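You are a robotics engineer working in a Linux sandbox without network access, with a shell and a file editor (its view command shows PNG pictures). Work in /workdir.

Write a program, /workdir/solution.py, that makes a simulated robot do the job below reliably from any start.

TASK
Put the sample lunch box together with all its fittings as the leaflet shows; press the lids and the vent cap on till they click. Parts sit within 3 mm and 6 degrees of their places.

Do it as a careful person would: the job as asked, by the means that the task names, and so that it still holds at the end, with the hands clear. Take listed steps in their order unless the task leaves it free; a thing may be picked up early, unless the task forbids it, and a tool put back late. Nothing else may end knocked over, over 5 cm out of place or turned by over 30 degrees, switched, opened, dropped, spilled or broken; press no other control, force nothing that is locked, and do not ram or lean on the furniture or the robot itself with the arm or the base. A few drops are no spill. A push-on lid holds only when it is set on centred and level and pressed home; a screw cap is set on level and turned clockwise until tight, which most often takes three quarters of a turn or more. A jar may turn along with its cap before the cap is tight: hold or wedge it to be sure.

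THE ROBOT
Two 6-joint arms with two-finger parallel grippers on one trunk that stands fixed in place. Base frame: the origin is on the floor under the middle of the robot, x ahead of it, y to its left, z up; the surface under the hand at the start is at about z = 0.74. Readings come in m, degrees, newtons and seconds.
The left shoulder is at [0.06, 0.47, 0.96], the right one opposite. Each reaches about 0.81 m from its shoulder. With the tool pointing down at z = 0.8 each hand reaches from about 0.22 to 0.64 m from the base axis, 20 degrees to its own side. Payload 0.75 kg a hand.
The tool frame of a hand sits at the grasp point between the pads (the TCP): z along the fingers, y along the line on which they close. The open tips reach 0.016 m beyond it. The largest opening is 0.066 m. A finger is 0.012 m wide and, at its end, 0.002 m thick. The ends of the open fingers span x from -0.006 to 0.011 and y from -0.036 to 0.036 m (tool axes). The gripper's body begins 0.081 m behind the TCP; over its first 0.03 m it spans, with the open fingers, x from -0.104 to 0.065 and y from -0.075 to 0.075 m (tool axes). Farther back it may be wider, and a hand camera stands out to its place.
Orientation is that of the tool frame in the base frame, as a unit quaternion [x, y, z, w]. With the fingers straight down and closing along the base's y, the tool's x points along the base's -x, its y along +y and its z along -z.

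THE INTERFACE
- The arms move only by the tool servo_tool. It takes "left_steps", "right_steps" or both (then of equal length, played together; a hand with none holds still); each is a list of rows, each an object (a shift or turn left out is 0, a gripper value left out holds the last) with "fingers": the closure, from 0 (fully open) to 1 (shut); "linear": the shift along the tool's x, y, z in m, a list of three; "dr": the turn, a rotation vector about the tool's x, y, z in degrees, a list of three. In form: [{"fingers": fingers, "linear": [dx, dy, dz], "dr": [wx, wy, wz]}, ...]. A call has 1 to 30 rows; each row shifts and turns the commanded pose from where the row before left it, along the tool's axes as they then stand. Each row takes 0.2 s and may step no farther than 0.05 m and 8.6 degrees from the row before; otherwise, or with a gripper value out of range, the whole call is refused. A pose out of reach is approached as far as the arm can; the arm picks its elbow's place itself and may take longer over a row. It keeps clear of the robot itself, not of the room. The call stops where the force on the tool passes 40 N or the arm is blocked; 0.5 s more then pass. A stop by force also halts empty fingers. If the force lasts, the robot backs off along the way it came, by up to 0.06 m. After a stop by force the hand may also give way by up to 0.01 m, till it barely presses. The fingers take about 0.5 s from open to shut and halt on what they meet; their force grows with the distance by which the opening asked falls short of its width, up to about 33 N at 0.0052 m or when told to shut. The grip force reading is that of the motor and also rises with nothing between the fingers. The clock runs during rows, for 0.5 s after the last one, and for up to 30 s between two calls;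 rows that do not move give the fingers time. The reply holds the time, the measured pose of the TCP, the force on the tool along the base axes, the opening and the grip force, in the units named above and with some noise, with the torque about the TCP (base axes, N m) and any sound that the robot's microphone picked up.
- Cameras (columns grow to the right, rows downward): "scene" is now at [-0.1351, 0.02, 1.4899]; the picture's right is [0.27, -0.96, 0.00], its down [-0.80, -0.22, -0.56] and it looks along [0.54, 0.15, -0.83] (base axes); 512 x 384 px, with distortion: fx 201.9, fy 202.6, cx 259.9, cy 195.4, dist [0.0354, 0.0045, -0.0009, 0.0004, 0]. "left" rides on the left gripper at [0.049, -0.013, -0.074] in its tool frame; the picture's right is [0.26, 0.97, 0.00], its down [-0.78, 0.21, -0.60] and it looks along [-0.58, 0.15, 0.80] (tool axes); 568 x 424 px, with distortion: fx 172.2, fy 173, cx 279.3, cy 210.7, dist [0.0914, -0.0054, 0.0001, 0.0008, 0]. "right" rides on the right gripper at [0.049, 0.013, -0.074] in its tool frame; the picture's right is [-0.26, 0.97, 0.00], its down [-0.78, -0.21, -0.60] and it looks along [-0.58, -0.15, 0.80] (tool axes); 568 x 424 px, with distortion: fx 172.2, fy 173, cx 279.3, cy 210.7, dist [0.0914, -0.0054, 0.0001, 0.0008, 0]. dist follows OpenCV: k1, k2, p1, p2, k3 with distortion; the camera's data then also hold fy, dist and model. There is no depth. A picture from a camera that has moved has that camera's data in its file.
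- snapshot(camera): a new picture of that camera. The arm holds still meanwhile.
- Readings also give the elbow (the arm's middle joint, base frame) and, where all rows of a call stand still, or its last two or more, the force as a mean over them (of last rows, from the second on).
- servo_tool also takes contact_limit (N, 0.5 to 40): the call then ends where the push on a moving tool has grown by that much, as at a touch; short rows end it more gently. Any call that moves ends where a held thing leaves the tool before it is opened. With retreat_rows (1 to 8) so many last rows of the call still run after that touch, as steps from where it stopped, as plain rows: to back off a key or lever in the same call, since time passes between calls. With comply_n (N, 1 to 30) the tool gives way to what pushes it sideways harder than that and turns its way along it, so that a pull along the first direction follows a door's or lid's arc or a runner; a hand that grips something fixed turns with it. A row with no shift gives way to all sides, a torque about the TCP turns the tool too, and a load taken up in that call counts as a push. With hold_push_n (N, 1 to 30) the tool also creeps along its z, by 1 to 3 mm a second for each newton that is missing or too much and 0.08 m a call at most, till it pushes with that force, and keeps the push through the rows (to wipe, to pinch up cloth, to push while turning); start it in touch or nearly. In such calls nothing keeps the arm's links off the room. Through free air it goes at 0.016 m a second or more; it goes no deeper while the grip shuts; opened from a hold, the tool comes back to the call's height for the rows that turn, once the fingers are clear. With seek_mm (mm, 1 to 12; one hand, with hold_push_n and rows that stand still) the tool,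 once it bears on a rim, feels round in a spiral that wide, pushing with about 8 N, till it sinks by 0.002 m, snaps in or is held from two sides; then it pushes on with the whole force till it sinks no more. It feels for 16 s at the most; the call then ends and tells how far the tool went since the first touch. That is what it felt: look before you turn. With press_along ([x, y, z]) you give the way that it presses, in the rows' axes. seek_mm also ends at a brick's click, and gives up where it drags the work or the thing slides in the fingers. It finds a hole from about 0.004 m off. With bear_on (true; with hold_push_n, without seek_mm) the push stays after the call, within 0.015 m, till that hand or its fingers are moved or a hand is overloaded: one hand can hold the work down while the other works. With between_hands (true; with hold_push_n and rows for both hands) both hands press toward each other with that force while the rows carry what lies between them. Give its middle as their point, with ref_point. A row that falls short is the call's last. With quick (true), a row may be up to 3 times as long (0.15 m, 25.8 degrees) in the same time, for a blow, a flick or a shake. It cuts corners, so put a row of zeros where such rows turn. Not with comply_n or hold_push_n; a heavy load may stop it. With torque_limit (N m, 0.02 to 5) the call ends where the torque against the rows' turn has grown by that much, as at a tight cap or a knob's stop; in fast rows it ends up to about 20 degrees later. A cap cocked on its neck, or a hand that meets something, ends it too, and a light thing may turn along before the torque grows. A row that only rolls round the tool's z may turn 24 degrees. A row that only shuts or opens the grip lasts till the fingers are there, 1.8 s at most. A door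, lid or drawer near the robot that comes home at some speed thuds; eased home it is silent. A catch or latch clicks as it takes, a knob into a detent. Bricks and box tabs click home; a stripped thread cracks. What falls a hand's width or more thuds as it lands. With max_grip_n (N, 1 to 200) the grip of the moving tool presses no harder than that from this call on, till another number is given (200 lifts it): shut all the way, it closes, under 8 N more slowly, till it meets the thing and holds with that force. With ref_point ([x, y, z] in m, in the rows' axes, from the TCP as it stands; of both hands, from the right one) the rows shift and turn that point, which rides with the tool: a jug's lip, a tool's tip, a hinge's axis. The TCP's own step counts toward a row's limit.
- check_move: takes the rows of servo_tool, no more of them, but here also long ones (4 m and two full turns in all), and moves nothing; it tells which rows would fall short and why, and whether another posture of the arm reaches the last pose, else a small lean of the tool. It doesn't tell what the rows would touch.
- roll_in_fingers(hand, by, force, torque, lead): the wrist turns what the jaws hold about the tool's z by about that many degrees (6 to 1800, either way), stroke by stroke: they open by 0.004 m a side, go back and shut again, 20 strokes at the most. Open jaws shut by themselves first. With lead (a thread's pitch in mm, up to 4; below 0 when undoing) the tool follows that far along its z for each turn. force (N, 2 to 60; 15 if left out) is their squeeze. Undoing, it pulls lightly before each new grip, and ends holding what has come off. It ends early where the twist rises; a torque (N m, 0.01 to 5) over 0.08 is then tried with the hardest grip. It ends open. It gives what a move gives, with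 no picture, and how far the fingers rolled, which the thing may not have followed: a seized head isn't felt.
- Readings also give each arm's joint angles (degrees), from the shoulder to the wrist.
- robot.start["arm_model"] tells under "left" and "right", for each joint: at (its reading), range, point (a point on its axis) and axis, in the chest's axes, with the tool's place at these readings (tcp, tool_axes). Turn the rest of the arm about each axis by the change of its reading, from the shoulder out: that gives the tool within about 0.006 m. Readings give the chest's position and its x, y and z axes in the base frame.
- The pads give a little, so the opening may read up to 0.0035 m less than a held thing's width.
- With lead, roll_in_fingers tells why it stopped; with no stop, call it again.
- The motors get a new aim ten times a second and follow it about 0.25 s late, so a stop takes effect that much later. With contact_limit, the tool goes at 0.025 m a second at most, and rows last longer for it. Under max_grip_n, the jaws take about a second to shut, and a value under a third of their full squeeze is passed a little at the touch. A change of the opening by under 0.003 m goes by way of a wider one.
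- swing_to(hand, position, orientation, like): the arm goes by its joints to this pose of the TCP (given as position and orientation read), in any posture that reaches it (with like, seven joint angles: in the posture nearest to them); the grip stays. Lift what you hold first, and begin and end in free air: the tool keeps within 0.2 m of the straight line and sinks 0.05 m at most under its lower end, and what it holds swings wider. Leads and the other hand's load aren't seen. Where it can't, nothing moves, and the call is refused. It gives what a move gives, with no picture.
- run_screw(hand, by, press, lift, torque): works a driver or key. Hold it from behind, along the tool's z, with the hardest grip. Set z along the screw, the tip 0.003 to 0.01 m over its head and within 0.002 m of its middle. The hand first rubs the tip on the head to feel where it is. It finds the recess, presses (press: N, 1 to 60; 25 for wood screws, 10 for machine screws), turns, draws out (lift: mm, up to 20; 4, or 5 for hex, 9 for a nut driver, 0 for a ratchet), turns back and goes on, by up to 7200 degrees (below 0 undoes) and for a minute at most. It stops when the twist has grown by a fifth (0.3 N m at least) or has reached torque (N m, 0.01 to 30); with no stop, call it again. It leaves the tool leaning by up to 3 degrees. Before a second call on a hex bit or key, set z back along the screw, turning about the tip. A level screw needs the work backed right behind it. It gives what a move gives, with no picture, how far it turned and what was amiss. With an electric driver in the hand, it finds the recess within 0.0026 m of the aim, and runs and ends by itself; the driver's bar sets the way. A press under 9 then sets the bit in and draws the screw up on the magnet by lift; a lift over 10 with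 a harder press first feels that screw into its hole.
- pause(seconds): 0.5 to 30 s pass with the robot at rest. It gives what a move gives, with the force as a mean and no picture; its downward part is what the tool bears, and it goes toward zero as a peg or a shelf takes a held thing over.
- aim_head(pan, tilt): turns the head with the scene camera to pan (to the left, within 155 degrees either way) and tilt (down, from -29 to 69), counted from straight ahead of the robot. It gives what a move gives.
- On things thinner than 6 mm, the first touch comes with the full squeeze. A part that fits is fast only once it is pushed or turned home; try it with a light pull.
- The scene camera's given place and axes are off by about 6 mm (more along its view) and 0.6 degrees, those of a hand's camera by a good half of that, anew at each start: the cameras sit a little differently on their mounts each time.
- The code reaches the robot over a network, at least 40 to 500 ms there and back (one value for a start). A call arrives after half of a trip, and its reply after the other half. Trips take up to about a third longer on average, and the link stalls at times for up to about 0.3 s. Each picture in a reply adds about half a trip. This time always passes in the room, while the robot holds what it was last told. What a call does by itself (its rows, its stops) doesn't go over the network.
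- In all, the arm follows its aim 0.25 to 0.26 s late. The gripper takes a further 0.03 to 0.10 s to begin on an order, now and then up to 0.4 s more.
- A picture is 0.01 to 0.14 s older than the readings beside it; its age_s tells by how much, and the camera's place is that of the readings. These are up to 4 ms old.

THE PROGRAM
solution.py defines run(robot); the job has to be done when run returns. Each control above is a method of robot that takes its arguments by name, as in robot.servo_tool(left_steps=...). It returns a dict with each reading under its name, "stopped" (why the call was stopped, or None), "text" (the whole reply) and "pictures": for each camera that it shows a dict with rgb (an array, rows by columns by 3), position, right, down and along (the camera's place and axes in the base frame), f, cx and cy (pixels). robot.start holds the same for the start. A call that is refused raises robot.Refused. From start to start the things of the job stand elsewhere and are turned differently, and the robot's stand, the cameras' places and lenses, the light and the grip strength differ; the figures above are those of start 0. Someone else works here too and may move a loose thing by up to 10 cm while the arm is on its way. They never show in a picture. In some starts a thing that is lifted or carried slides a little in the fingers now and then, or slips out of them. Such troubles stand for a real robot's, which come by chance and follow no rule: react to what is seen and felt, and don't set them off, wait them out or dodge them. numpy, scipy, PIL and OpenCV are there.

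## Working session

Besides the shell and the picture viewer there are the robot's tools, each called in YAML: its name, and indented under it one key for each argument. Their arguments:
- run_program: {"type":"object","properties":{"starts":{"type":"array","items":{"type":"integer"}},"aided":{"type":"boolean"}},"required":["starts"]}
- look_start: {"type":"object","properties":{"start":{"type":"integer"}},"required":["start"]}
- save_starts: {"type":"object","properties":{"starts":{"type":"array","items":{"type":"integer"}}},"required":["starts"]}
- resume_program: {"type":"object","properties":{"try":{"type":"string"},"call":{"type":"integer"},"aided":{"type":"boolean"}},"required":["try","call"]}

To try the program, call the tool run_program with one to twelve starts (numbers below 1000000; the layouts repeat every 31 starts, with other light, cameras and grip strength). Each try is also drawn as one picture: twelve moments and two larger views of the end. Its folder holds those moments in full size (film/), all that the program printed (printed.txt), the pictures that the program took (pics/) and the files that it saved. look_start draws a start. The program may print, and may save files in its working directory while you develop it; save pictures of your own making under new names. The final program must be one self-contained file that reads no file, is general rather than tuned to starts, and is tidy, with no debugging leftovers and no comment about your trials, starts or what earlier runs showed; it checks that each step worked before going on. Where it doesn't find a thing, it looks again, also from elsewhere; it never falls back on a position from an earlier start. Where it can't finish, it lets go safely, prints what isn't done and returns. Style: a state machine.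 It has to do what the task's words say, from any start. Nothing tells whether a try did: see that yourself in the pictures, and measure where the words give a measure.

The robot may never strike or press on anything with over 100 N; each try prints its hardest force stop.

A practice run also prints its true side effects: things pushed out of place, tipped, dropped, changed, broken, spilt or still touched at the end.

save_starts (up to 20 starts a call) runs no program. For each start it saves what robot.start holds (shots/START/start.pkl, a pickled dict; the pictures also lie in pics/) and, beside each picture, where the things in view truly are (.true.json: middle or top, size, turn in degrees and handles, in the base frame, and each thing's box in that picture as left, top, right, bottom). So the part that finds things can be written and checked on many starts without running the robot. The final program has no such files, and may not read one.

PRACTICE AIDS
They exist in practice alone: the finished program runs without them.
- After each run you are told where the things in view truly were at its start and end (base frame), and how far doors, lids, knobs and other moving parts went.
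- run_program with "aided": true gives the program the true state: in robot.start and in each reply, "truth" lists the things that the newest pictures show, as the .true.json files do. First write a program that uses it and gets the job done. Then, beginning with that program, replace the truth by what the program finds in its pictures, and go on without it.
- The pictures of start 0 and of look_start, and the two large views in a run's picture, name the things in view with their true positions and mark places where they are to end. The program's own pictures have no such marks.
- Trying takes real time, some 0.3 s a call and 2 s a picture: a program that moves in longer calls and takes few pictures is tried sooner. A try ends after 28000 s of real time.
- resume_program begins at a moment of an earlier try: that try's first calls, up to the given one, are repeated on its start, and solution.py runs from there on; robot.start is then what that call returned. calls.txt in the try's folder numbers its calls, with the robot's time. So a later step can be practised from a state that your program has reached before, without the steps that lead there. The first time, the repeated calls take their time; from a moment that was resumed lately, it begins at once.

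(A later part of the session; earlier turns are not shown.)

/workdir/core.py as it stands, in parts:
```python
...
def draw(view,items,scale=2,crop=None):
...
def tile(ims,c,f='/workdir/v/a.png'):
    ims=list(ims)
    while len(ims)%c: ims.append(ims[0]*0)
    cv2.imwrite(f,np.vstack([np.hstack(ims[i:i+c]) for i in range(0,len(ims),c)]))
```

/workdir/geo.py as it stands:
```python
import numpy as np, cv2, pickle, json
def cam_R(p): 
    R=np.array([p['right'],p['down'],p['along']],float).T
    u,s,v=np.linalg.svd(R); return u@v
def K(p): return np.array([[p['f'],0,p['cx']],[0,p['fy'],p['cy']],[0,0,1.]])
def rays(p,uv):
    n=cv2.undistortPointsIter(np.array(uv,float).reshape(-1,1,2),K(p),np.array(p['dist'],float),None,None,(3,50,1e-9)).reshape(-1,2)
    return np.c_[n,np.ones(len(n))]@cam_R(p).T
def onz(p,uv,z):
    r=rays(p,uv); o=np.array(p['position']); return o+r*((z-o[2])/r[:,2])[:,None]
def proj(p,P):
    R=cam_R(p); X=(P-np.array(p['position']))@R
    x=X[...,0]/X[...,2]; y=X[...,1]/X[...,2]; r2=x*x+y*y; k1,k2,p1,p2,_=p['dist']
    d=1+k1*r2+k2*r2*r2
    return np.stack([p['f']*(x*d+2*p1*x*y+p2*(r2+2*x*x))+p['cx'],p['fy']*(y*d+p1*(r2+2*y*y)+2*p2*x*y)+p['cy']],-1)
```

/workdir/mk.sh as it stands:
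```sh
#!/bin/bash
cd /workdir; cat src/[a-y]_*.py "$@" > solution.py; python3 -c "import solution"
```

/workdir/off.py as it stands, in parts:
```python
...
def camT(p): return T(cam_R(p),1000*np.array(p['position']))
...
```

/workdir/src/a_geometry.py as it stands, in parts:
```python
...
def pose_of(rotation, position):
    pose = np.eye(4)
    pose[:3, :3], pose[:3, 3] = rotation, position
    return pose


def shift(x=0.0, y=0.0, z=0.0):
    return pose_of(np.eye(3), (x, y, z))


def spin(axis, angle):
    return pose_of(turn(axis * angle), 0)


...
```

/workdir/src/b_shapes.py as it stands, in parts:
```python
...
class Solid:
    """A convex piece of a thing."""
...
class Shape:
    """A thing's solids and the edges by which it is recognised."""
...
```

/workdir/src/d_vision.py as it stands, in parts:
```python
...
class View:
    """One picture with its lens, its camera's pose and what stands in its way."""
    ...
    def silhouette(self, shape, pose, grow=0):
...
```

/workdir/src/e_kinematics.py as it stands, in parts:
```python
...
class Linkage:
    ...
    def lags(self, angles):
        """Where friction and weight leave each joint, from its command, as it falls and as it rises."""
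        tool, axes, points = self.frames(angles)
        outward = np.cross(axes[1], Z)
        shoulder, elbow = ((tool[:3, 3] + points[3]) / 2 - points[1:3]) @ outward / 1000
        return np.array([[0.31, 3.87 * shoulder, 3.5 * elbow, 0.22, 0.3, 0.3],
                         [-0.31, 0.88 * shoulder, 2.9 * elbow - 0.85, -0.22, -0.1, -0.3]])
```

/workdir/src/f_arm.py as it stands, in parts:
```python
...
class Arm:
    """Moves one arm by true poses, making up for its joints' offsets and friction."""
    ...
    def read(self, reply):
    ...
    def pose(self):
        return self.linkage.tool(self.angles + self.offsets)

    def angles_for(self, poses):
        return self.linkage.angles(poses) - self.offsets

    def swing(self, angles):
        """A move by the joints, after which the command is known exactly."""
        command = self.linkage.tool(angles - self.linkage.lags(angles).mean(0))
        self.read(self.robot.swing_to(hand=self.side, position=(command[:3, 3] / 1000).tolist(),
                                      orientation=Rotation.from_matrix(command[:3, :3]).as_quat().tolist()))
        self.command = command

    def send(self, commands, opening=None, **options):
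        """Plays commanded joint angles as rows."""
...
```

```bash
cd /workdir; cat $(ls -d runs/* | tail -1)/out.txt
```

```text
swing [-0.87 -4.34  8.61 -0.85 -0.34 -0.25] [-49.18  25.2   84.45   8.1   63.12 -52.22]
-25 [-1.42 -0.81  0.41 -0.2  -0.11  0.13] None
-40 [ 0.44  0.23 -1.24  0.   -0.04  0.32] None
-47 [-1.21  1.1   0.48  0.2   0.25 -0.06] None
-50 [-0.53  1.02 -1.89  0.38  0.28 -0.16] None
-50 [ 0.93 -1.42  1.6  -0.42 -0.37 -0.2 ] None
-50 [-0.42  0.61  1.19  0.17  0.19  0.09] None
small 0 [-0.6   0.29 -1.76  0.22  0.3  -0.09]
small 1 [ 0.61 -0.81 -0.48 -0.14 -0.07 -0.17]
small 0 [ 0.1  -1.03 -0.02 -0.09 -0.13  0.01]
small 1 [-0.3  -0.21  0.   -0.03  0.13  0.06]
small 0 [ 1.66 -0.73  0.33 -0.06 -0.39  0.02]
small 1 [-0.35 -0.04 -0.78 -0.04  0.07  0.04]
pause [-0.53  0.43 -0.5   0.12  0.16  0.07] [-0.07  0.05 -0.21 -0.19 -0.25 -0.13 -0.09  0.18  0.15  0.13  0.09  0.14]
swing [-1.31 -1.19  5.3  -0.2  -0.36 -0.51] [ -44.51   58.01   28.8     0.11   92.79 -114.  ]
-25 [ 1.31 -0.72  4.27 -0.33 -0.36  0.03] None
-40 [ 0.37 -0.17 -0.71  0.14  0.12  0.09] None
-47 [-0.3  -0.6  -2.91 -0.17  0.1   0.03] None
-50 [ 0.02  0.4  -0.23  0.11 -0.03 -0.  ] None
-50 [ 2.08 -1.18  3.91 -0.29 -0.45  0.02] None
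-50 [ 0.31 -0.9   0.49 -0.22 -0.09  0.01] None
small 0 [0.32 1.99 0.43 0.01 0.12 0.01]
small 1 [ 0.2   1.04  0.06 -0.02  0.14  0.14]
small 0 [-0.07  0.47 -2.26  0.1  -0.05 -0.14]
small 1 [ 0.08 -0.08 -1.16  0.01 -0.13  0.13]
small 0 [-0.12  1.1  -1.13  0.13  0.28  0.19]
small 1 [-0.83 -1.11  0.46 -0.14  0.01 -0.25]
pause [-0.49 -1.35  0.53 -0.24 -0.09 -0.25] [ 0.07  0.02  0.12 -0.22 -0.25 -0.14 -0.    0.15  0.12  0.05 -0.13  0.27]
swing [-1.04 -3.4  -5.79  0.01  0.46  0.04] [-36.05  38.33  73.19  28.82  35.39 -44.89]
-25 [-0.19  0.49  0.58  0.17  0.36  0.04] None
-40 [0.17 0.83 1.12 0.21 0.01 0.05] None
-47 [-0.41  1.61 -1.    0.07  0.21  0.46] None
-50 [ 0.16 -0.98  0.8  -0.09 -0.07 -0.13] None
-50 [ 0.3  -0.75  0.95 -0.05 -0.09 -0.07] None
-50 [-2.02  0.4  -2.38  0.12  0.41 -0.1 ] None
small 0 [ 0.5  -1.63  1.92 -0.38 -0.34  0.13]
small 1 [-1.94  0.45 -2.3   0.22  0.42 -0.07]
small 0 [ 0.73 -0.18  0.63  0.03 -0.25 -0.08]
small 1 [-1.65  1.01 -1.99  0.21  0.31  0.03]
small 0 [ 1.4  -0.41  1.19 -0.22 -0.24  0.1 ]
small 1 [ 1.31 -1.    1.4  -0.12 -0.35 -0.06]
pause [ 0.84  0.05  1.2  -0.06 -0.03  0.34] [ 0.06  0.08 -0.15 -0.26  0.04 -0.08 -0.1   0.02  0.2   0.11 -0.07  0.2 ]
765 [485.58 239.99 769.91] [-0.03 -0.73  0.29  0.2   0.   -0.1 ] [-5.1  3.   3.4] None
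758 [486.65 239.59 763.51] [-0.02 -0.78  0.25  0.2  -0.18 -0.1 ] [-0.7  1.8  2.9] None
754 [486.17 239.69 759.3 ] [-0.04 -0.76  0.28  0.22 -0.09 -0.18] [-3.2  2.4  3.7] None
750 [485.67 239.99 755.61] [-0.04 -0.82  0.31  0.23  0.07 -0.18] [-6.   3.2  5.1] None
745 [485.78 240.   755.5 ] [-0.05 -1.43  0.38  0.3   0.57 -0.19] [-7.   3.8 11.8] None
740 [485.99 239.99 755.38] [-0.04 -2.02  0.4   0.31  1.12 -0.19] [-11.2   6.2  19.5] None
735 [486.11 239.98 755.28] [-0.04 -2.61  0.43  0.31  1.69 -0.19] [-15.3   8.7  27.2] None
730 [485.21 236.8  756.1 ] [-0.39 -3.2   0.23  0.21  2.54 -0.18] [-3.3  1.2  1.4] stopped in row 3 (left hand): the force on the tool passed its limit at 40 N (the readings are from after the stop); the commanded pose is now the measured one
time: 92.0
left_position: [0.4852, 0.2368, 0.7561]
left_orientation: [0.003, 1.0, 0.0, 0.004]
left_force: [-3.3, 1.2, 1.4]
left_mean force: [-19.17, 10.59, 32.14]
left_wrist_torque: [-0.11, -0.03, 0.02]
left_grip_width: 0.0
left_grip_force: 0.0
left_joint angles: [28.8, 42.6, 0.0, 85.3, -0.2, 51.6, 28.6]
left_elbow: [0.276, 0.3508, 1.1401]
right_position: [0.3307, -0.4702, 1.0206]
right_orientation: [-0.001, 1.0, -0.001, 0.003]
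right_force: [0.0, -0.1, -0.4]
right_mean force: [0.14, -0.32, 0.25]
right_wrist_torque: [0.02, -0.01, -0.04]
right_grip_width: 0.066
right_grip_force: 0.0
right_joint angles: [0.0, -16.3, 0.0, 114.7, -0.1, 81.3, -0.1]
right_elbow: [0.0328, -0.47, 1.265]
left joints allow a turn about the tool's z of: [200.0, -140.0]
chest position: [-0.0001, 0.0002, 0.9599]
chest axes: [[1.0, -0.0001, 0.0], [0.0001, 1.0, 0.0], [0.0, 0.0, 1.0]]
head pan, tilt: [1.5, 55.6]
stops so far: 1, the hardest at 40 N
stopped in row 3 (left hand): the force on the tool passed its limit at 40 N (the readings are from after the stop); the commanded pose is now the measured one
up [475.21 242.99 804.61] [-0.28 -0.75  0.42  0.1   2.71  0.12] [[ 0.31  1.87  0.89  0.22  0.3   0.3 ]
 [-0.31  0.43 -0.12 -0.22 -0.1  -0.3 ]]
```

```bash
cd /workdir; cat > exp/t2.py <<'E'

np.set_printoptions(precision=2,suppress=True,linewidth=170)
def run(robot):
    out=open('out.txt','w'); log=[]
    def P(*a): print(*a,file=out,flush=True)
    a=Arm(robot,'left')
    G=shift(420,100,860)@spin(Y,170); q=a.angles_for(G); a.swing(q); c=q-a.linkage.lags(q).mean(0); P(a.linkage.lags(q)-a.linkage.lags(q).mean(0))
    w=np.array([.5,1,.8,.5,.5,.5])
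    for d in [0,.4,.6,.7,.8,.9,1,1.1,1.2,1.3,1.4,1.4,1.4,1.4,.7,.7,.2,0,-.1,-.2,-.3,-.4,-.5,-.6,-.7,-.8,-.8,-.8,0,0,0,0]:
        a.send([c+d*w]); P('%5.2f'%d,a.angles-q,a.force,a.reply['time'])
    for i in range(4): a.read(robot.pause(seconds=3)); P('pause',a.angles-q,a.force)
    for amp,n,per in ((1.3,28,2),(1.3,28,2),(1.3,28,2),(1.6,14,1),(1.6,14,1),(1.6,14,1),(1.0,28,2),(1.0,28,2),(1.0,28,2)):
        s=np.random.choice([-1,1],6); a.send([c+s*w*1.2]*3); b=a.angles-q
        a.send([c+w*amp*(1-0.6*i/n)*(-1)**(i//per) for i in range(n)]+[c]); P('dither',amp,n,per,b,a.angles-q)
E
./mk.sh exp/t2.py
```

```text
(no output)
```

run_program:
  starts: [3]
  aided: true

```text
start 3: the program ran to its end; ended at 106 s after 55 calls; force stops 0; side effects: none; picture: runs/009_start3/film.png
truly, at the start (base frame, m): sample lunch box middle [0.43, 0.06, 0.771], turned -90.0 degrees; grooved divider middle [0.388, 0.222, 0.744], turned 171.0 degrees; short divider middle [0.256, 0.275, 0.762], turned -89.0 degrees; orange sauce pot middle [0.349, -0.088, 0.754], turned -151.0 degrees; purple sauce pot middle [0.425, -0.086, 0.754], turned 115.0 degrees; cutlery rest middle [0.565, 0.29, 0.744], turned 95.0 degrees; thick spoon middle [0.406, -0.171, 0.746], turned -13.0 degrees; thick fork middle [0.304, 0.073, 0.746], turned -109.0 degrees; orange pot lid middle [0.268, -0.192, 0.746], turned 141.0 degrees; purple pot lid middle [0.542, -0.082, 0.746], turned -23.0 degrees; lunch box lid middle [0.57, 0.06, 0.757], turned -90.0 degrees; vent cap middle [0.572, -0.149, 0.748], turned -131.0 degrees; divider holder middle [0.278, 0.275, 0.748], turned -89.0 degrees; two numeral middle [0.335, -0.267, 0.78], turned -90.0 degrees; yuan sign middle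 [0.415, -0.267, 0.78], turned -90.0 degrees; seven numeral middle [0.335, -0.323, 0.78], turned -90.0 degrees
truly, at the end (base frame, m): sample lunch box middle [0.43, 0.06, 0.771], turned -90.0 degrees; grooved divider middle [0.388, 0.222, 0.744], turned 171.0 degrees; short divider middle [0.256, 0.275, 0.762], turned -89.0 degrees; orange sauce pot middle [0.349, -0.088, 0.754], turned -151.0 degrees; purple sauce pot middle [0.425, -0.086, 0.754], turned 115.0 degrees; cutlery rest middle [0.565, 0.29, 0.744], turned 95.0 degrees; thick spoon middle [0.406, -0.171, 0.746], turned -13.0 degrees; thick fork middle [0.304, 0.073, 0.746], turned -109.0 degrees; orange pot lid middle [0.268, -0.192, 0.746], turned 141.0 degrees; purple pot lid middle [0.542, -0.082, 0.746], turned -23.0 degrees; lunch box lid middle [0.57, 0.06, 0.757], turned -90.0 degrees; vent cap middle [0.572, -0.149, 0.748], turned -131.0 degrees; divider holder middle [0.278, 0.275, 0.748], turned -89.0 degrees; two numeral middle [0.335, -0.267, 0.78], turned -90.0 degrees; yuan sign middle [0.415, -0.267, 0.78], turned -90.0 degrees; lunch box leaflet middle [0.77, 0.073, 0.873], turned -87.0 degrees
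```

```bash
cd /workdir; cat $(ls -d runs/* | tail -1)/out.txt
```

```text
[[ 0.31  0.75  0.51  0.22  0.2   0.3 ]
 [-0.31 -0.75 -0.51 -0.22 -0.2  -0.3 ]]
 0.00 [-0.24 -0.83 -0.36 -0.22  0.06  0.24] [-0.1 -1.7  3.3] 2.3
 0.40 [-0.23 -0.3   0.05  0.07  0.45  0.1 ] [-4.3  3.9  0.9] 3.1
 0.60 [ 0.01 -0.25  0.06  0.08  0.31  0.31] [ 0.3 -0.6  4. ] 3.9
 0.70 [ 0.09 -0.15  0.11  0.08  0.2   0.42] [ 0.8 -1.4  3.8] 4.8
 0.80 [ 0.09 -0.02  0.36  0.29  0.26  0.42] [ 0.1 -0.2  3.5] 5.7
 0.90 [ 0.08  0.03  0.83  0.36 -0.08  0.4 ] [ 0.6 -2.3  2.5] 6.7
 1.00 [0.2  0.13 0.84 0.39 0.14 0.43] [-2.2  0.7  2. ] 7.8
 1.10 [0.28 0.21 0.94 0.48 0.25 0.51] [-3.1  1.8  2.5] 8.8
 1.20 [0.27 0.37 0.92 0.57 0.34 0.52] [ 1.5 -2.   3.6] 9.6
 1.30 [0.26 0.42 1.14 0.68 0.24 0.53] [-1.8  1.6  3.4] 10.6
 1.40 [0.29 0.8  1.15 0.8  0.75 0.53] [-6.7  5.2  1. ] 11.4
 1.40 [0.3  0.83 1.13 0.8  0.76 0.53] [-6.2  7.3  0.8] 12.2
 1.40 [0.3  0.85 1.09 0.81 0.82 0.53] [-6.8  5.7  1.3] 13.1
 1.40 [0.31 0.86 1.08 0.81 0.81 0.53] [-5.6  5.6  1.4] 14.0
 0.70 [0.3  0.86 1.08 0.39 0.32 0.41] [-1.7  1.5 -2.6] 14.8
 0.70 [0.3  0.87 1.03 0.38 0.34 0.41] [-1.6  1.2 -2.3] 15.6
 0.20 [0.32 0.85 0.94 0.09 0.06 0.42] [ 0.2  0.9 -4.3] 16.5
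 0.00 [ 0.3   0.75  0.44 -0.23  0.16  0.41] [ 0.8  1.7 -6.2] 17.3
-0.10 [ 0.31  0.7   0.21 -0.23  0.23  0.41] [ 0.5  0.7 -5.6] 18.2
-0.20 [ 0.3   0.7   0.14 -0.22  0.24  0.21] [ 1.9 -1.2 -5.5] 19.0
-0.30 [ 0.3   0.71 -0.22 -0.21  0.39  0.23] [ 0.7  1.2 -5.3] 19.9
-0.40 [ 0.3   0.4  -0.25 -0.51 -0.15  0.13] [ 5.4 -6.3 -4.5] 20.7
-0.50 [ 0.21  0.3  -0.31 -0.35 -0.19  0.18] [ 5.5 -5.6 -3.9] 21.5
-0.60 [ 0.11  0.   -0.25 -0.33 -0.56 -0.11] [ 7.3 -5.7 -3.3] 22.3
-0.70 [ 0.09 -0.   -0.29 -0.33 -0.49 -0.11] [ 4.  -1.7 -4.3] 23.2
-0.80 [ 0.09 -0.01 -0.57 -0.34  0.04 -0.1 ] [-1.4  3.6 -4.8] 24.0
-0.80 [ 0.09 -0.03 -0.59 -0.34  0.02 -0.1 ] [-1.3  2.2 -5.5] 24.9
-0.80 [ 0.06 -0.07 -0.58 -0.35  0.05 -0.1 ] [-1.7  1.8 -5.5] 25.7
 0.00 [ 0.07 -0.06 -0.59 -0.11  0.04  0.11] [ 2.1 -3.7  2.4] 26.7
 0.00 [ 0.05 -0.04 -0.54 -0.03  0.07  0.12] [ 5.4 -5.3  0.7] 27.5
 0.00 [ 0.06 -0.05 -0.52 -0.03  0.06  0.12] [ 5.3 -5.6  0.8] 28.4
 0.00 [ 0.07 -0.08 -0.49 -0.02  0.02  0.12] [ 4.  -5.3  0.3] 29.2
pause [ 0.07 -0.09 -0.39 -0.04  0.01  0.1 ] [ 2.7 -4.3  0.6]
pause [ 0.09 -0.1  -0.36 -0.05  0.04  0.1 ] [ 2.  -3.7  0.8]
pause [ 0.08 -0.11 -0.29 -0.03  0.03  0.1 ] [ 1.1 -2.2  0.2]
pause [ 0.09 -0.1  -0.27 -0.03  0.04  0.1 ] [ 1.4 -1.1  0.4]
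dither 1.3 28 2 [-0.24 -0.24 -0.75  0.48 -0.34  0.52] [ 0.1  -0.04  0.21 -0.12 -0.07  0.13]
dither 1.3 28 2 [ 0.38  0.57 -0.51  0.28  0.72  0.5 ] [ 0.02 -0.09 -0.1  -0.32  0.22  0.11]
dither 1.3 28 2 [ 0.43 -0.14 -1.07  0.26  1.05 -0.08] [ 0.1   0.11 -0.29 -0.25  0.11  0.1 ]
dither 1.6 14 1 [-0.4  -0.22 -0.82 -0.5  -0.18  0.12] [ 0.17  0.14 -0.08 -0.04 -0.05  0.01]
dither 1.6 14 1 [ 0.36 -0.3  -0.59 -0.83  0.63 -0.29] [ 0.09  0.06 -0.06 -0.31  0.15  0.13]
dither 1.6 14 1 [-0.27 -0.33  0.33  0.36  0.95  0.53] [ 0.08 -0.02 -0.21 -0.13 -0.28  0.02]
dither 1.0 28 2 [-0.12 -0.15  0.11  0.36  0.93  0.59] [ 0.09  0.04  0.06 -0.13  0.38  0.01]
dither 1.0 28 2 [ 0.27 -0.15 -0.98  0.37  0.04  0.42] [ 0.05  0.21 -0.22 -0.09  0.01 -0.17]
dither 1.0 28 2 [-0.13 -0.36  0.54  0.26  0.42  0.43] [ 0.01  0.19 -0.25 -0.12  0.15  0.01]
```

```bash
cd /workdir; cat > exp/t2.py <<'E'

np.set_printoptions(precision=2,suppress=True,linewidth=170)
def run(robot):
    out=open('out.txt','w'); log=[]
    def P(*a): print(*a,file=out,flush=True)
    a=Arm(robot,'left')
    G=shift(520,470,900)@spin(Y,180); q=a.angles_for(G); a.swing(a.angles_for(shift(0,0,150)@G)); G=shift(0,0,100)@G;q=a.angles_for(G); a.swing(q); c=q-a.linkage.lags(q).mean(0)
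    def S(tag,rows,**k):
        a.read(robot.servo_tool(left_steps=[{'linear':[v/1000 for v in r]} for r in rows],**k))
        if tag: P(tag,a.angles-q,a.pose[:3,3]-G[:3,3],a.force)
    for i in range(5): S('tiny',[(0.001*(-1)**i,0,0)])
    for i in range(5): S('.05',[(0.05*(-1)**i,0,0)])
    for i in range(6): S('.5',[(0.5*(-1)**i,0,0)])
    for n,k in ((2,{}),(10,{}),(4,{'contact_limit':40})):
        for i in range(5):
            S('',[(0,0,-12)]*2); S('AB%d'%n,[(0,0,36/n)]*n+[(0,0,0)]*2,**k); S('',[(0,0,-12)])
    for i in range(24): S('ramp',[(-0.4,0,0)])
    for i in range(5):
        a.swing(a.angles_for(shift(0,0,40)@G)); a.swing(q); P('swing',a.angles-q)
E
./mk.sh exp/t2.py
```

```text
(no output)
```

run_program:
  starts: [3]
  aided: true

```text
start 3: the program ran to its end; ended at 109 s after 97 calls; force stops 0; side effects: none; picture: runs/010_start3/film.png
truly, at the start (base frame, m): sample lunch box middle [0.43, 0.06, 0.771], turned -90.0 degrees; grooved divider middle [0.388, 0.222, 0.744], turned 171.0 degrees; short divider middle [0.256, 0.275, 0.762], turned -89.0 degrees; orange sauce pot middle [0.349, -0.088, 0.754], turned -151.0 degrees; purple sauce pot middle [0.425, -0.086, 0.754], turned 115.0 degrees; cutlery rest middle [0.565, 0.29, 0.744], turned 95.0 degrees; thick spoon middle [0.406, -0.171, 0.746], turned -13.0 degrees; thick fork middle [0.304, 0.073, 0.746], turned -109.0 degrees; orange pot lid middle [0.268, -0.192, 0.746], turned 141.0 degrees; purple pot lid middle [0.542, -0.082, 0.746], turned -23.0 degrees; lunch box lid middle [0.57, 0.06, 0.757], turned -90.0 degrees; vent cap middle [0.572, -0.149, 0.748], turned -131.0 degrees; divider holder middle [0.278, 0.275, 0.748], turned -89.0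 degrees; two numeral middle [0.335, -0.267, 0.78], turned -90.0 degrees; yuan sign middle [0.415, -0.267, 0.78], turned -90.0 degrees; seven numeral middle [0.335, -0.323, 0.78], turned -90.0 degrees
truly, at the end (base frame, m): sample lunch box middle [0.43, 0.06, 0.771], turned -90.0 degrees; grooved divider middle [0.388, 0.222, 0.744], turned 171.0 degrees; short divider middle [0.256, 0.275, 0.762], turned -89.0 degrees; orange sauce pot middle [0.349, -0.088, 0.754], turned -151.0 degrees; purple sauce pot middle [0.425, -0.086, 0.754], turned 115.0 degrees; cutlery rest middle [0.565, 0.29, 0.744], turned 95.0 degrees; thick spoon middle [0.406, -0.171, 0.746], turned -13.0 degrees; thick fork middle [0.304, 0.073, 0.746], turned -109.0 degrees; orange pot lid middle [0.268, -0.192, 0.746], turned 141.0 degrees; purple pot lid middle [0.542, -0.082, 0.746], turned -23.0 degrees; lunch box lid middle [0.57, 0.06, 0.757], turned -90.0 degrees; vent cap middle [0.572, -0.149, 0.748], turned -131.0 degrees; yellow pane middle [0.523, 0.605, 0.811], turned -90.0 degrees; yellow pane middle [0.482, 0.605, 0.811], turned -90.0 degrees; yellow pane middle [0.568, 0.605, 0.811], turned -90.0 degrees; red pane middle [0.523, 0.685, 0.811], turned -90.0 degrees
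```

```bash
cd /workdir; cat $(ls -d runs/* | tail -1)/out.txt
```

```text
tiny [-0.04 -0.27 -0.62  0.08  0.25 -0.22] [ 1.27 -0.07  5.41] [5.1 0.4 3.2]
tiny [-0.04 -0.26 -0.61  0.08  0.27 -0.22] [ 1.17 -0.07  5.31] [ 4.3 -1.   4. ]
tiny [-0.04 -0.25 -0.59  0.08  0.27 -0.22] [ 1.09 -0.07  5.12] [ 4.9 -0.6  3.1]
tiny [-0.04 -0.25 -0.57  0.08  0.28 -0.22] [ 1.   -0.07  5.02] [2.9 0.5 3.6]
tiny [-0.03 -0.25 -0.55  0.09  0.22 -0.21] [1.13 0.02 4.91] [ 2.9 -0.5  2.1]
.05 [-0.03 -0.23 -0.56  0.09  0.26 -0.21] [1.06 0.02 4.77] [2.6 0.4 2.6]
.05 [-0.02 -0.23 -0.55  0.09  0.27 -0.21] [0.97 0.12 4.67] [2.7 0.  2.1]
.05 [-0.02 -0.21 -0.54  0.09  0.26 -0.21] [0.97 0.12 4.48] [2.9 0.  2.6]
.05 [-0.02 -0.21 -0.52  0.09  0.27 -0.21] [0.89 0.12 4.39] [ 2.3 -0.9  1.5]
.05 [-0.01 -0.22 -0.46  0.09  0.24 -0.21] [0.76 0.21 4.18] [2.5 1.1 2.8]
.5 [-0.01 -0.22 -0.29  0.09  0.1  -0.21] [0.63 0.21 3.29] [ 5.8 -0.8  3. ]
.5 [-0.01 -0.22 -0.28  0.09  0.1  -0.21] [0.54 0.21 3.2 ] [0.  0.7 0.9]
.5 [-0.01 -0.22 -0.28  0.09  0.1  -0.21] [0.54 0.21 3.2 ] [0.2 0.3 1.5]
.5 [-0.01 -0.24 -0.22  0.09  0.08 -0.21] [0.41 0.21 3.09] [0.2 0.3 1.3]
.5 [-0.01 -0.23 -0.22  0.09  0.07 -0.21] [0.41 0.21 2.99] [0.  0.1 0.6]
.5 [-0.01 -0.23 -0.22  0.09  0.07 -0.21] [0.41 0.21 2.99] [-0.1 -0.7  0.5]
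AB2 [-0.04 -0.19  1.11  0.08 -1.81 -0.22] [ 1.91 -0.07 -4.2 ] [3.  0.1 4.3]
AB2 [-0.01 -0.17  1.11  0.09 -1.81 -0.13] [ 1.89  0.22 -4.4 ] [3.2 0.3 4. ]
AB2 [-0.02 -0.14  1.23  0.09 -1.89 -0.11] [ 1.71  0.12 -5.28] [4.3 0.5 4.2]
AB2 [-0.02 -0.14  1.39  0.09 -2.05 -0.11] [ 1.66  0.12 -6.08] [3.2 0.  4.3]
AB2 [-0.02 -0.14  1.06  0.09 -1.72 -0.11] [ 1.79  0.12 -4.42] [ 2.6 -0.6  4.2]
AB10 [-0.03 -0.1   1.33  0.09 -2.06 -0.11] [ 1.94  0.02 -6.11] [2.4 0.7 4. ]
AB10 [-0.   -0.1   1.27  0.1  -1.84 -0.11] [ 1.38  0.31 -5.81] [4.1 0.  4. ]
AB10 [-0.02 -0.09  1.08  0.09 -1.74 -0.11] [ 1.79  0.12 -4.9 ] [ 3.4 -0.2  3.3]
AB10 [-0.01 -0.11  1.46  0.09 -2.04 -0.11] [ 1.37  0.21 -6.71] [ 4.6 -0.9  3. ]
AB10 [-0.02 -0.11  1.07  0.09 -1.84 -0.11] [ 2.18  0.12 -4.71] [2.4 0.2 3.8]
AB4 [-0.03 -0.09  1.27  0.09 -1.85 -0.11] [ 1.46  0.02 -5.9 ] [ 3.6 -0.3  3.6]
AB4 [-0.01 -0.11  1.28  0.09 -1.83 -0.11] [ 1.3   0.21 -5.81] [ 4.9 -0.1  4. ]
AB4 [-0.01 -0.08  1.14  0.09 -1.87 -0.11] [ 2.03  0.21 -5.3 ] [ 3.  -0.3  3.5]
AB4 [-0.01 -0.1   1.37  0.09 -1.92 -0.11] [ 1.27  0.21 -6.32] [ 4.7 -0.2  2.9]
AB4 [ 0.01 -0.08  1.3   0.1  -1.92 -0.1 ] [ 1.59  0.4  -6.1 ] [ 4.5 -0.2  3.1]
ramp [-0.01 -0.1   0.37  0.09  0.07 -0.11] [-1.72  0.21 -1.11] [-8.3 -0.4 -4.6]
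ramp [-0.01 -0.09  0.19  0.09  0.18 -0.11] [-1.42  0.21 -0.21] [-9.5 -0.1 -3.3]
ramp [-0.01 -0.08  0.11  0.09  0.19 -0.11] [-1.11  0.21  0.1 ] [-9.3  0.6 -4.5]
ramp [ 0.   -0.06 -0.25  0.1   0.22 -0.1 ] [0.14 0.4  1.81] [-13.    0.4  -4.3]
ramp [-0.01 -0.06 -0.27  0.1   0.22 -0.11] [0.22 0.3  1.91] [-11.6   0.5  -4.8]
ramp [-0.01 -0.07 -0.28  0.1   0.21 -0.11] [0.3 0.3 2. ] [-11.8   0.5  -3.8]
ramp [-0.01 -0.04 -0.34  0.1   0.23 -0.11] [0.43 0.3  2.11] [-10.8   1.3  -2.5]
ramp [-0.01 -0.01 -0.38  0.1   0.23 -0.11] [0.63 0.3  2.08] [-13.5   1.3  -5.2]
ramp [-0.01  0.08 -0.69  0.1   0.51 -0.11] [0.93 0.31 2.99] [-13.    0.5  -4.8]
ramp [-0.01  0.22 -0.92  0.1   0.54 -0.11] [1.78 0.21 3.01] [-12.3   0.7  -3.3]
ramp [-0.02  0.25 -0.99  0.09  0.56 -0.11] [1.99 0.12 3.13] [-11.9   0.5  -4.5]
ramp [-0.02  0.27 -1.03  0.09  0.57 -0.11] [2.1  0.12 3.19] [-11.8   0.7  -3.2]
ramp [-0.02  0.34 -1.17  0.09  0.69 -0.11] [2.3  0.12 3.41] [-13.1  -1.4  -4.1]
ramp [-0.04  0.4  -1.19  0.08  0.69 -0.11] [ 2.41 -0.07  3.  ] [-11.2  -0.4  -2.2]
ramp [-0.01  0.67 -1.59  0.1   0.85 -0.11] [3.57 0.21 2.93] [-13.5   0.5  -4.8]
ramp [-0.01  0.67 -1.61  0.1   0.84 -0.1 ] [3.66 0.3  3.03] [-13.4   0.4  -4.4]
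ramp [-0.01  0.93 -1.82  0.1   0.86 -0.11] [4.57 0.21 2.  ] [-13.8   0.1  -3.4]
ramp [-0.01  1.13 -2.28  0.1   1.08 -0.1 ] [5.71 0.3  2.81] [-13.1   0.5  -4. ]
ramp [-0.01  1.13 -2.31  0.1   1.06 -0.1 ] [5.87 0.3  2.91] [-13.1   1.1  -4.9]
ramp [-0.01  1.13 -2.33  0.1   1.05 -0.1 ] [5.96 0.3  3.  ] [-12.4   0.3  -3.3]
ramp [-0.01  1.21 -2.43  0.1   1.15 -0.1 ] [6.07 0.3  2.9 ] [-13.7   0.   -4.4]
ramp [-0.01  1.45 -2.74  0.1   1.22 -0.11] [7.14 0.21 2.62] [-13.9   0.1  -3.8]
ramp [-0.01  1.48 -2.81  0.1   1.24 -0.11] [7.35 0.21 2.73] [-12.7  -0.2  -5.1]
ramp [-0.01  1.47 -2.82  0.1   1.23 -0.11] [7.44 0.21 2.82] [-12.7   0.2  -3.8]
swing [-0.01  0.7  -0.92  0.1   0.47 -0.11]
swing [-0.    0.63 -0.93  0.1   0.46 -0.11]
swing [-0.    0.59 -0.89  0.1   0.49 -0.11]
swing [-0.02  0.54 -0.74  0.09  0.33 -0.11]
swing [ 0.    0.49 -0.91  0.1   0.47 -0.1 ]
```

```bash
cd /workdir; cat off.py | head -60; cat > t.py <<'E'
exec(open('core.py').read())
def finger_solids(side,opening):
    levels=[(16,-1.7,7.6,0.0,2.35),(-21.2,-15.1,15.4,3.8,18.1),(-36,-20.5,22,5.2,24.5),(-57.5,-28.2,22,7.4,27),(-81,-28,18,7.4,27)]
    rings=[[(x,side*(opening/2+d),z) for x in (x0,x1) for d in (d0,d1)] for z,x0,x1,d0,d1 in levels]
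    return [Solid(rings[0]+rings[1]),Solid(sum(rings[1:],[]))]
log=pickle.load(open('runs/006_start3/log.pkl','rb')); ims=[]
print([(e['h'][0],e['tag'],e['last'][e['h']+'_grip_width']) for e in log])
for e in [e for e in log if e['tag']=='fing'][::3][:4]:
    h=e['h']; w=1000*e['last'][h+'_grip_width']
    T=pose_of(Rotation.from_quat(e['last'][h+'_orientation']).as_matrix(),1000*np.array(e['last'][h+'_position']))
    v=View(e['pic'],camT(e['pic']))
    sh=Shape('black',finger_solids(1,w)+finger_solids(-1,w))
    m=v.silhouette(sh,T); im=draw(v,[],1); c,_=cv2.findContours(m,0,1); cv2.drawContours(im,c,-1,(0,0,255),1); ims.append(im)
tile(ims,2)
E
python3 t.py
```

```text
"""offline fitting tools (mm)"""
import numpy as np, cv2, pickle
from scipy.spatial.transform import Rotation as Rot
from scipy.optimize import least_squares
from scipy.ndimage import gaussian_filter1d
from geo import cam_R
def T(R,p):
    M=np.eye(4);M[:3,:3]=R;M[:3,3]=p;return M
def E6(d): return T(Rot.from_rotvec(np.radians(d[3:])).as_matrix(),d[:3])
def L6(M): return np.r_[M[:3,3],Rot.from_matrix(M[:3,:3]).as_rotvec(degrees=True)]
inv=np.linalg.inv
def Rz(a): return Rot.from_euler('z',a,degrees=True).as_matrix()
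def ap(M,P): return P@M[:3,:3].T+M[:3,3]
def camT(p): return T(cam_R(p),1000*np.array(p['position']))
def prj(p,X):
    z=np.maximum(X[...,2],1e-3)
    x=np.clip(X[...,0]/z,-2.2,2.2); y=np.clip(X[...,1]/z,-2.2,2.2); r2=x*x+y*y; k1,k2,p1,p2,_=p['dist']
    d=1+k1*r2+k2*r2*r2
    return np.stack([p['f']*(x*d+2*p1*x*y+p2*(r2+2*x*x))+p['cx']-0.5,p['fy']*(y*d+p1*(r2+2*y*y)+2*p2*x*y)+p['cy']-0.5],-1)
def ray(p,uv):
    K=np.array([[p['f'],0,p['cx']-.5],[0,p['fy'],p['cy']-.5],[0,0,1.]])
    n=cv2.undistortPointsIter(np.array(uv,float).reshape(-1,1,2),K,np.array(p['dist'],float),None,None,(3,50,1e-9)).reshape(-1,2)
    return np.c_[n,np.ones(len(n))]
def seg(a,b,n):
    a=np.array(a,float);b=np.array(b,float);t=(np.arange(n)+.5)/n
    return np.c_[a+t[:,None]*(b-a),np.tile((b-a)/np.linalg.norm(b-a),(n,1))]
def circ(c,r,n):
    t=np.arange(n)*2*np.pi/n
    return np.c_[c[0]+r*np.cos(t),c[1]+r*np.sin(t),c[2]+0*t,-np.sin(t),np.cos(t),0*t]
def uvn(p,M,S):
    uv=prj(p,ap(M,S[:,:3])); t=prj(p,ap(M,S[:,:3]+0.1*S[:,3:6]))-uv
    t/=np.linalg.norm(t,axis=1)[:,None]+1e-12
    return uv,np.c_[t[:,1],-t[:,0]]
def fmask(p):
    im=cv2.GaussianBlur(p['rgb'].astype(np.float32),(0,0),1.5); g=im.mean(2)
    m=(g<0.3*np.percentile(g,95))&(im[...,1]<1.15*im[...,0]+2)
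    m=cv2.morphologyEx(m.astype(np.uint8),cv2.MORPH_OPEN,np.ones((5,5)))
    return cv2.dilate(m,np.ones((9,9)))>0
def search(p,uv,n,half,minc=0.03):
    im=p['rgb'].astype(np.float32)
    s=np.arange(-half-2,half+2.01,0.25); t=np.c_[-n[:,1],n[:,0]]
    pr=0
    for k in(-2,-1,0,1,2):
        q=(uv[:,None]+s[None,:,None]*n[:,None]+k*t[:,None]).astype(np.float32)
        pr=pr+cv2.remap(im,q[...,0],q[...,1],cv2.INTER_CUBIC,borderMode=cv2.BORDER_REPLICATE)/5
    g=np.linalg.norm(gaussian_filter1d(pr,2.2,axis=1,order=1),axis=2)*4
    g/=np.linalg.norm(pr,axis=2).mean(1)[:,None]+15
    pk=np.zeros_like(g); pk[:,1:-1]=np.where((g[:,1:-1]>=g[:,:-2])&(g[:,1:-1]>g[:,2:]),g[:,1:-1],0)
    sc=np.sqrt(pk)*np.exp(-0.5*(s/half*1.3)**2)*(abs(s)<=half)
    i=np.clip(sc.argmax(1),1,len(s)-2); r=np.arange(len(uv))
    a,b,c=g[r,i-1],g[r,i],g[r,i+1]
    off=s[i]+0.25*np.clip(0.5*(a-c)/(a-2*b+c-1e-9),-1,1)
    H,W=im.shape[:2]
    ok=(pk[r,i]>minc)&(uv[:,0]>3)&(uv[:,0]<W-4)&(uv[:,1]>3)&(uv[:,1]<H-4)
    if 'mask' in p: ok&=~p['mask'][np.clip(uv[:,1].astype(int),0,H-1),np.clip(uv[:,0].astype(int),0,W-1)]
    return uv+off[:,None]*n,ok
def coarse(p,M,S,sig,rng=np.random.default_rng(0)):
    im=cv2.GaussianBlur(p['rgb'].astype(np.float32),(0,0),0.8); L=np.log(im+10)
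    F=np.dstack([L.mean(2),4*(L[...,1]-L[...,0])])
    gx=cv2.Sobel(F,-1,1,0)/8;gy=cv2.Sobel(F,-1,0,1)/8Traceback (most recent call last):
  File "/workdir/t.py", line 7, in <module>
    print([(e['h'][0],e['tag'],e['last'][e['h']+'_grip_width']) for e in log])
                               ~~~~~~~~~^^^^^^^^^^^^^^^^^^^^^^
KeyError: 'scene_grip_width'
```

View /workdir/v/a.png

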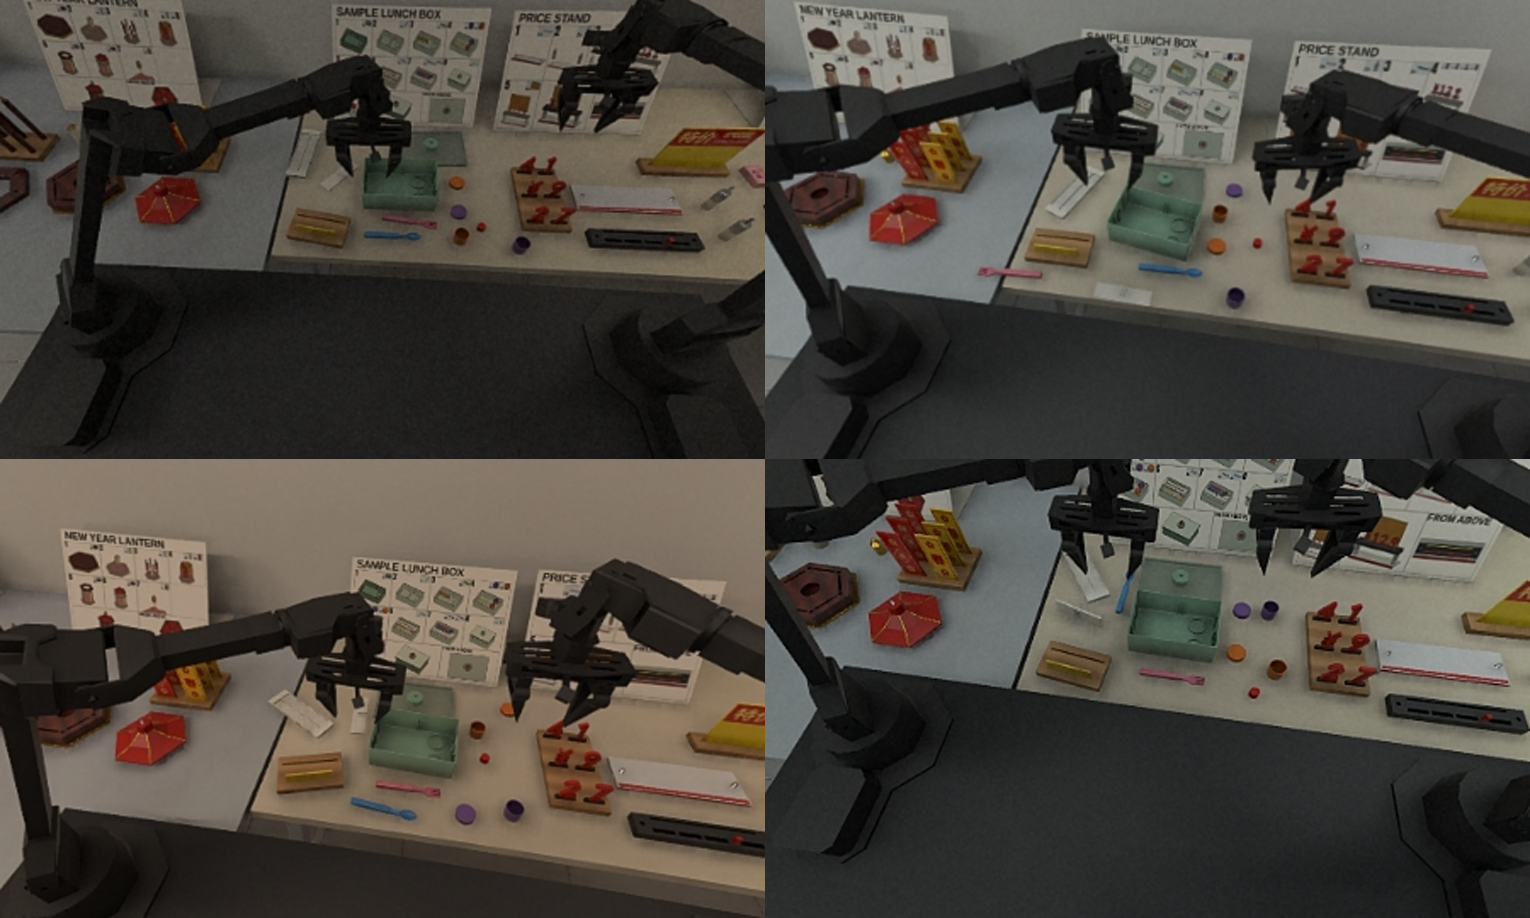

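```bash
cd /workdir; sed -i 's/^print(\[(e.*$/print(" ".join(e["h"][0]+e["tag"][0]+str(e["last"].get(e["h"]+"_grip_width"))[3:] for e in log))/' t.py; rm v/a.png; python3 t.py
```

```text
lf66 lf5 lf33 lf17 lf06 lf lb66 lb66 lb66 lb66 lb66 lb66 lb66 lb66 lb66 lb66 lb66 ls66 ls66 ls66 ls66 ls66 ls66 ls66 ls66 ls66 lb66 lb66 lb66 lb66 lb66 lb66 lb66 lb66 lb66 lb66 lb66 rf66 rf5 rf33 rf17 rf06 rf rb66 rb66 rb66 rb66 rb66 rb66 rb66 rb66 rb66 rb66 rb66 rs66 rs66 rs66 rs66 rs66 rs66 rs66 rs66 rs66 rb66 rb66 rb66 rb66 rb66 rb66 rb66 rb66 rb66 rb66 rb66 sseTraceback (most recent call last):
  File "/workdir/t.py", line 11, in <module>
    v=View(e['pic'],camT(e['pic']))
  File "/workdir/src/d_vision.py", line 45, in __init__
    self.tint = self.table_tint(raw) if tint is None else tint
                ~~~~~~~~~~~~~~~^^^^^
  File "/workdir/src/d_vision.py", line 51, in table_tint
    values = sample(cv2.blur(raw, (3, 3)), pixels[self.shows(pixels)])
  File "/workdir/src/d_vision.py", line 18, in sample
    flat = grid.reshape(-1, grid.shape[-2], 2)
ValueError: cannot reshape array of size 0 into shape (0,2)
```

View /workdir/v/a.png

```text
The path /workdir/v/a.png does not exist. Please provide a valid path.
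```

```bash
cd /workdir; sed -i "s/v=View(e\['pic'\],camT(e\['pic'\]))/v=View(e['pic'],camT(e['pic']),np.percentile(e['pic']['rgb'].reshape(-1,3),70,axis=0).astype(np.float32))/" t.py; python3 t.py >/dev/null
```

```text
(no output)
```

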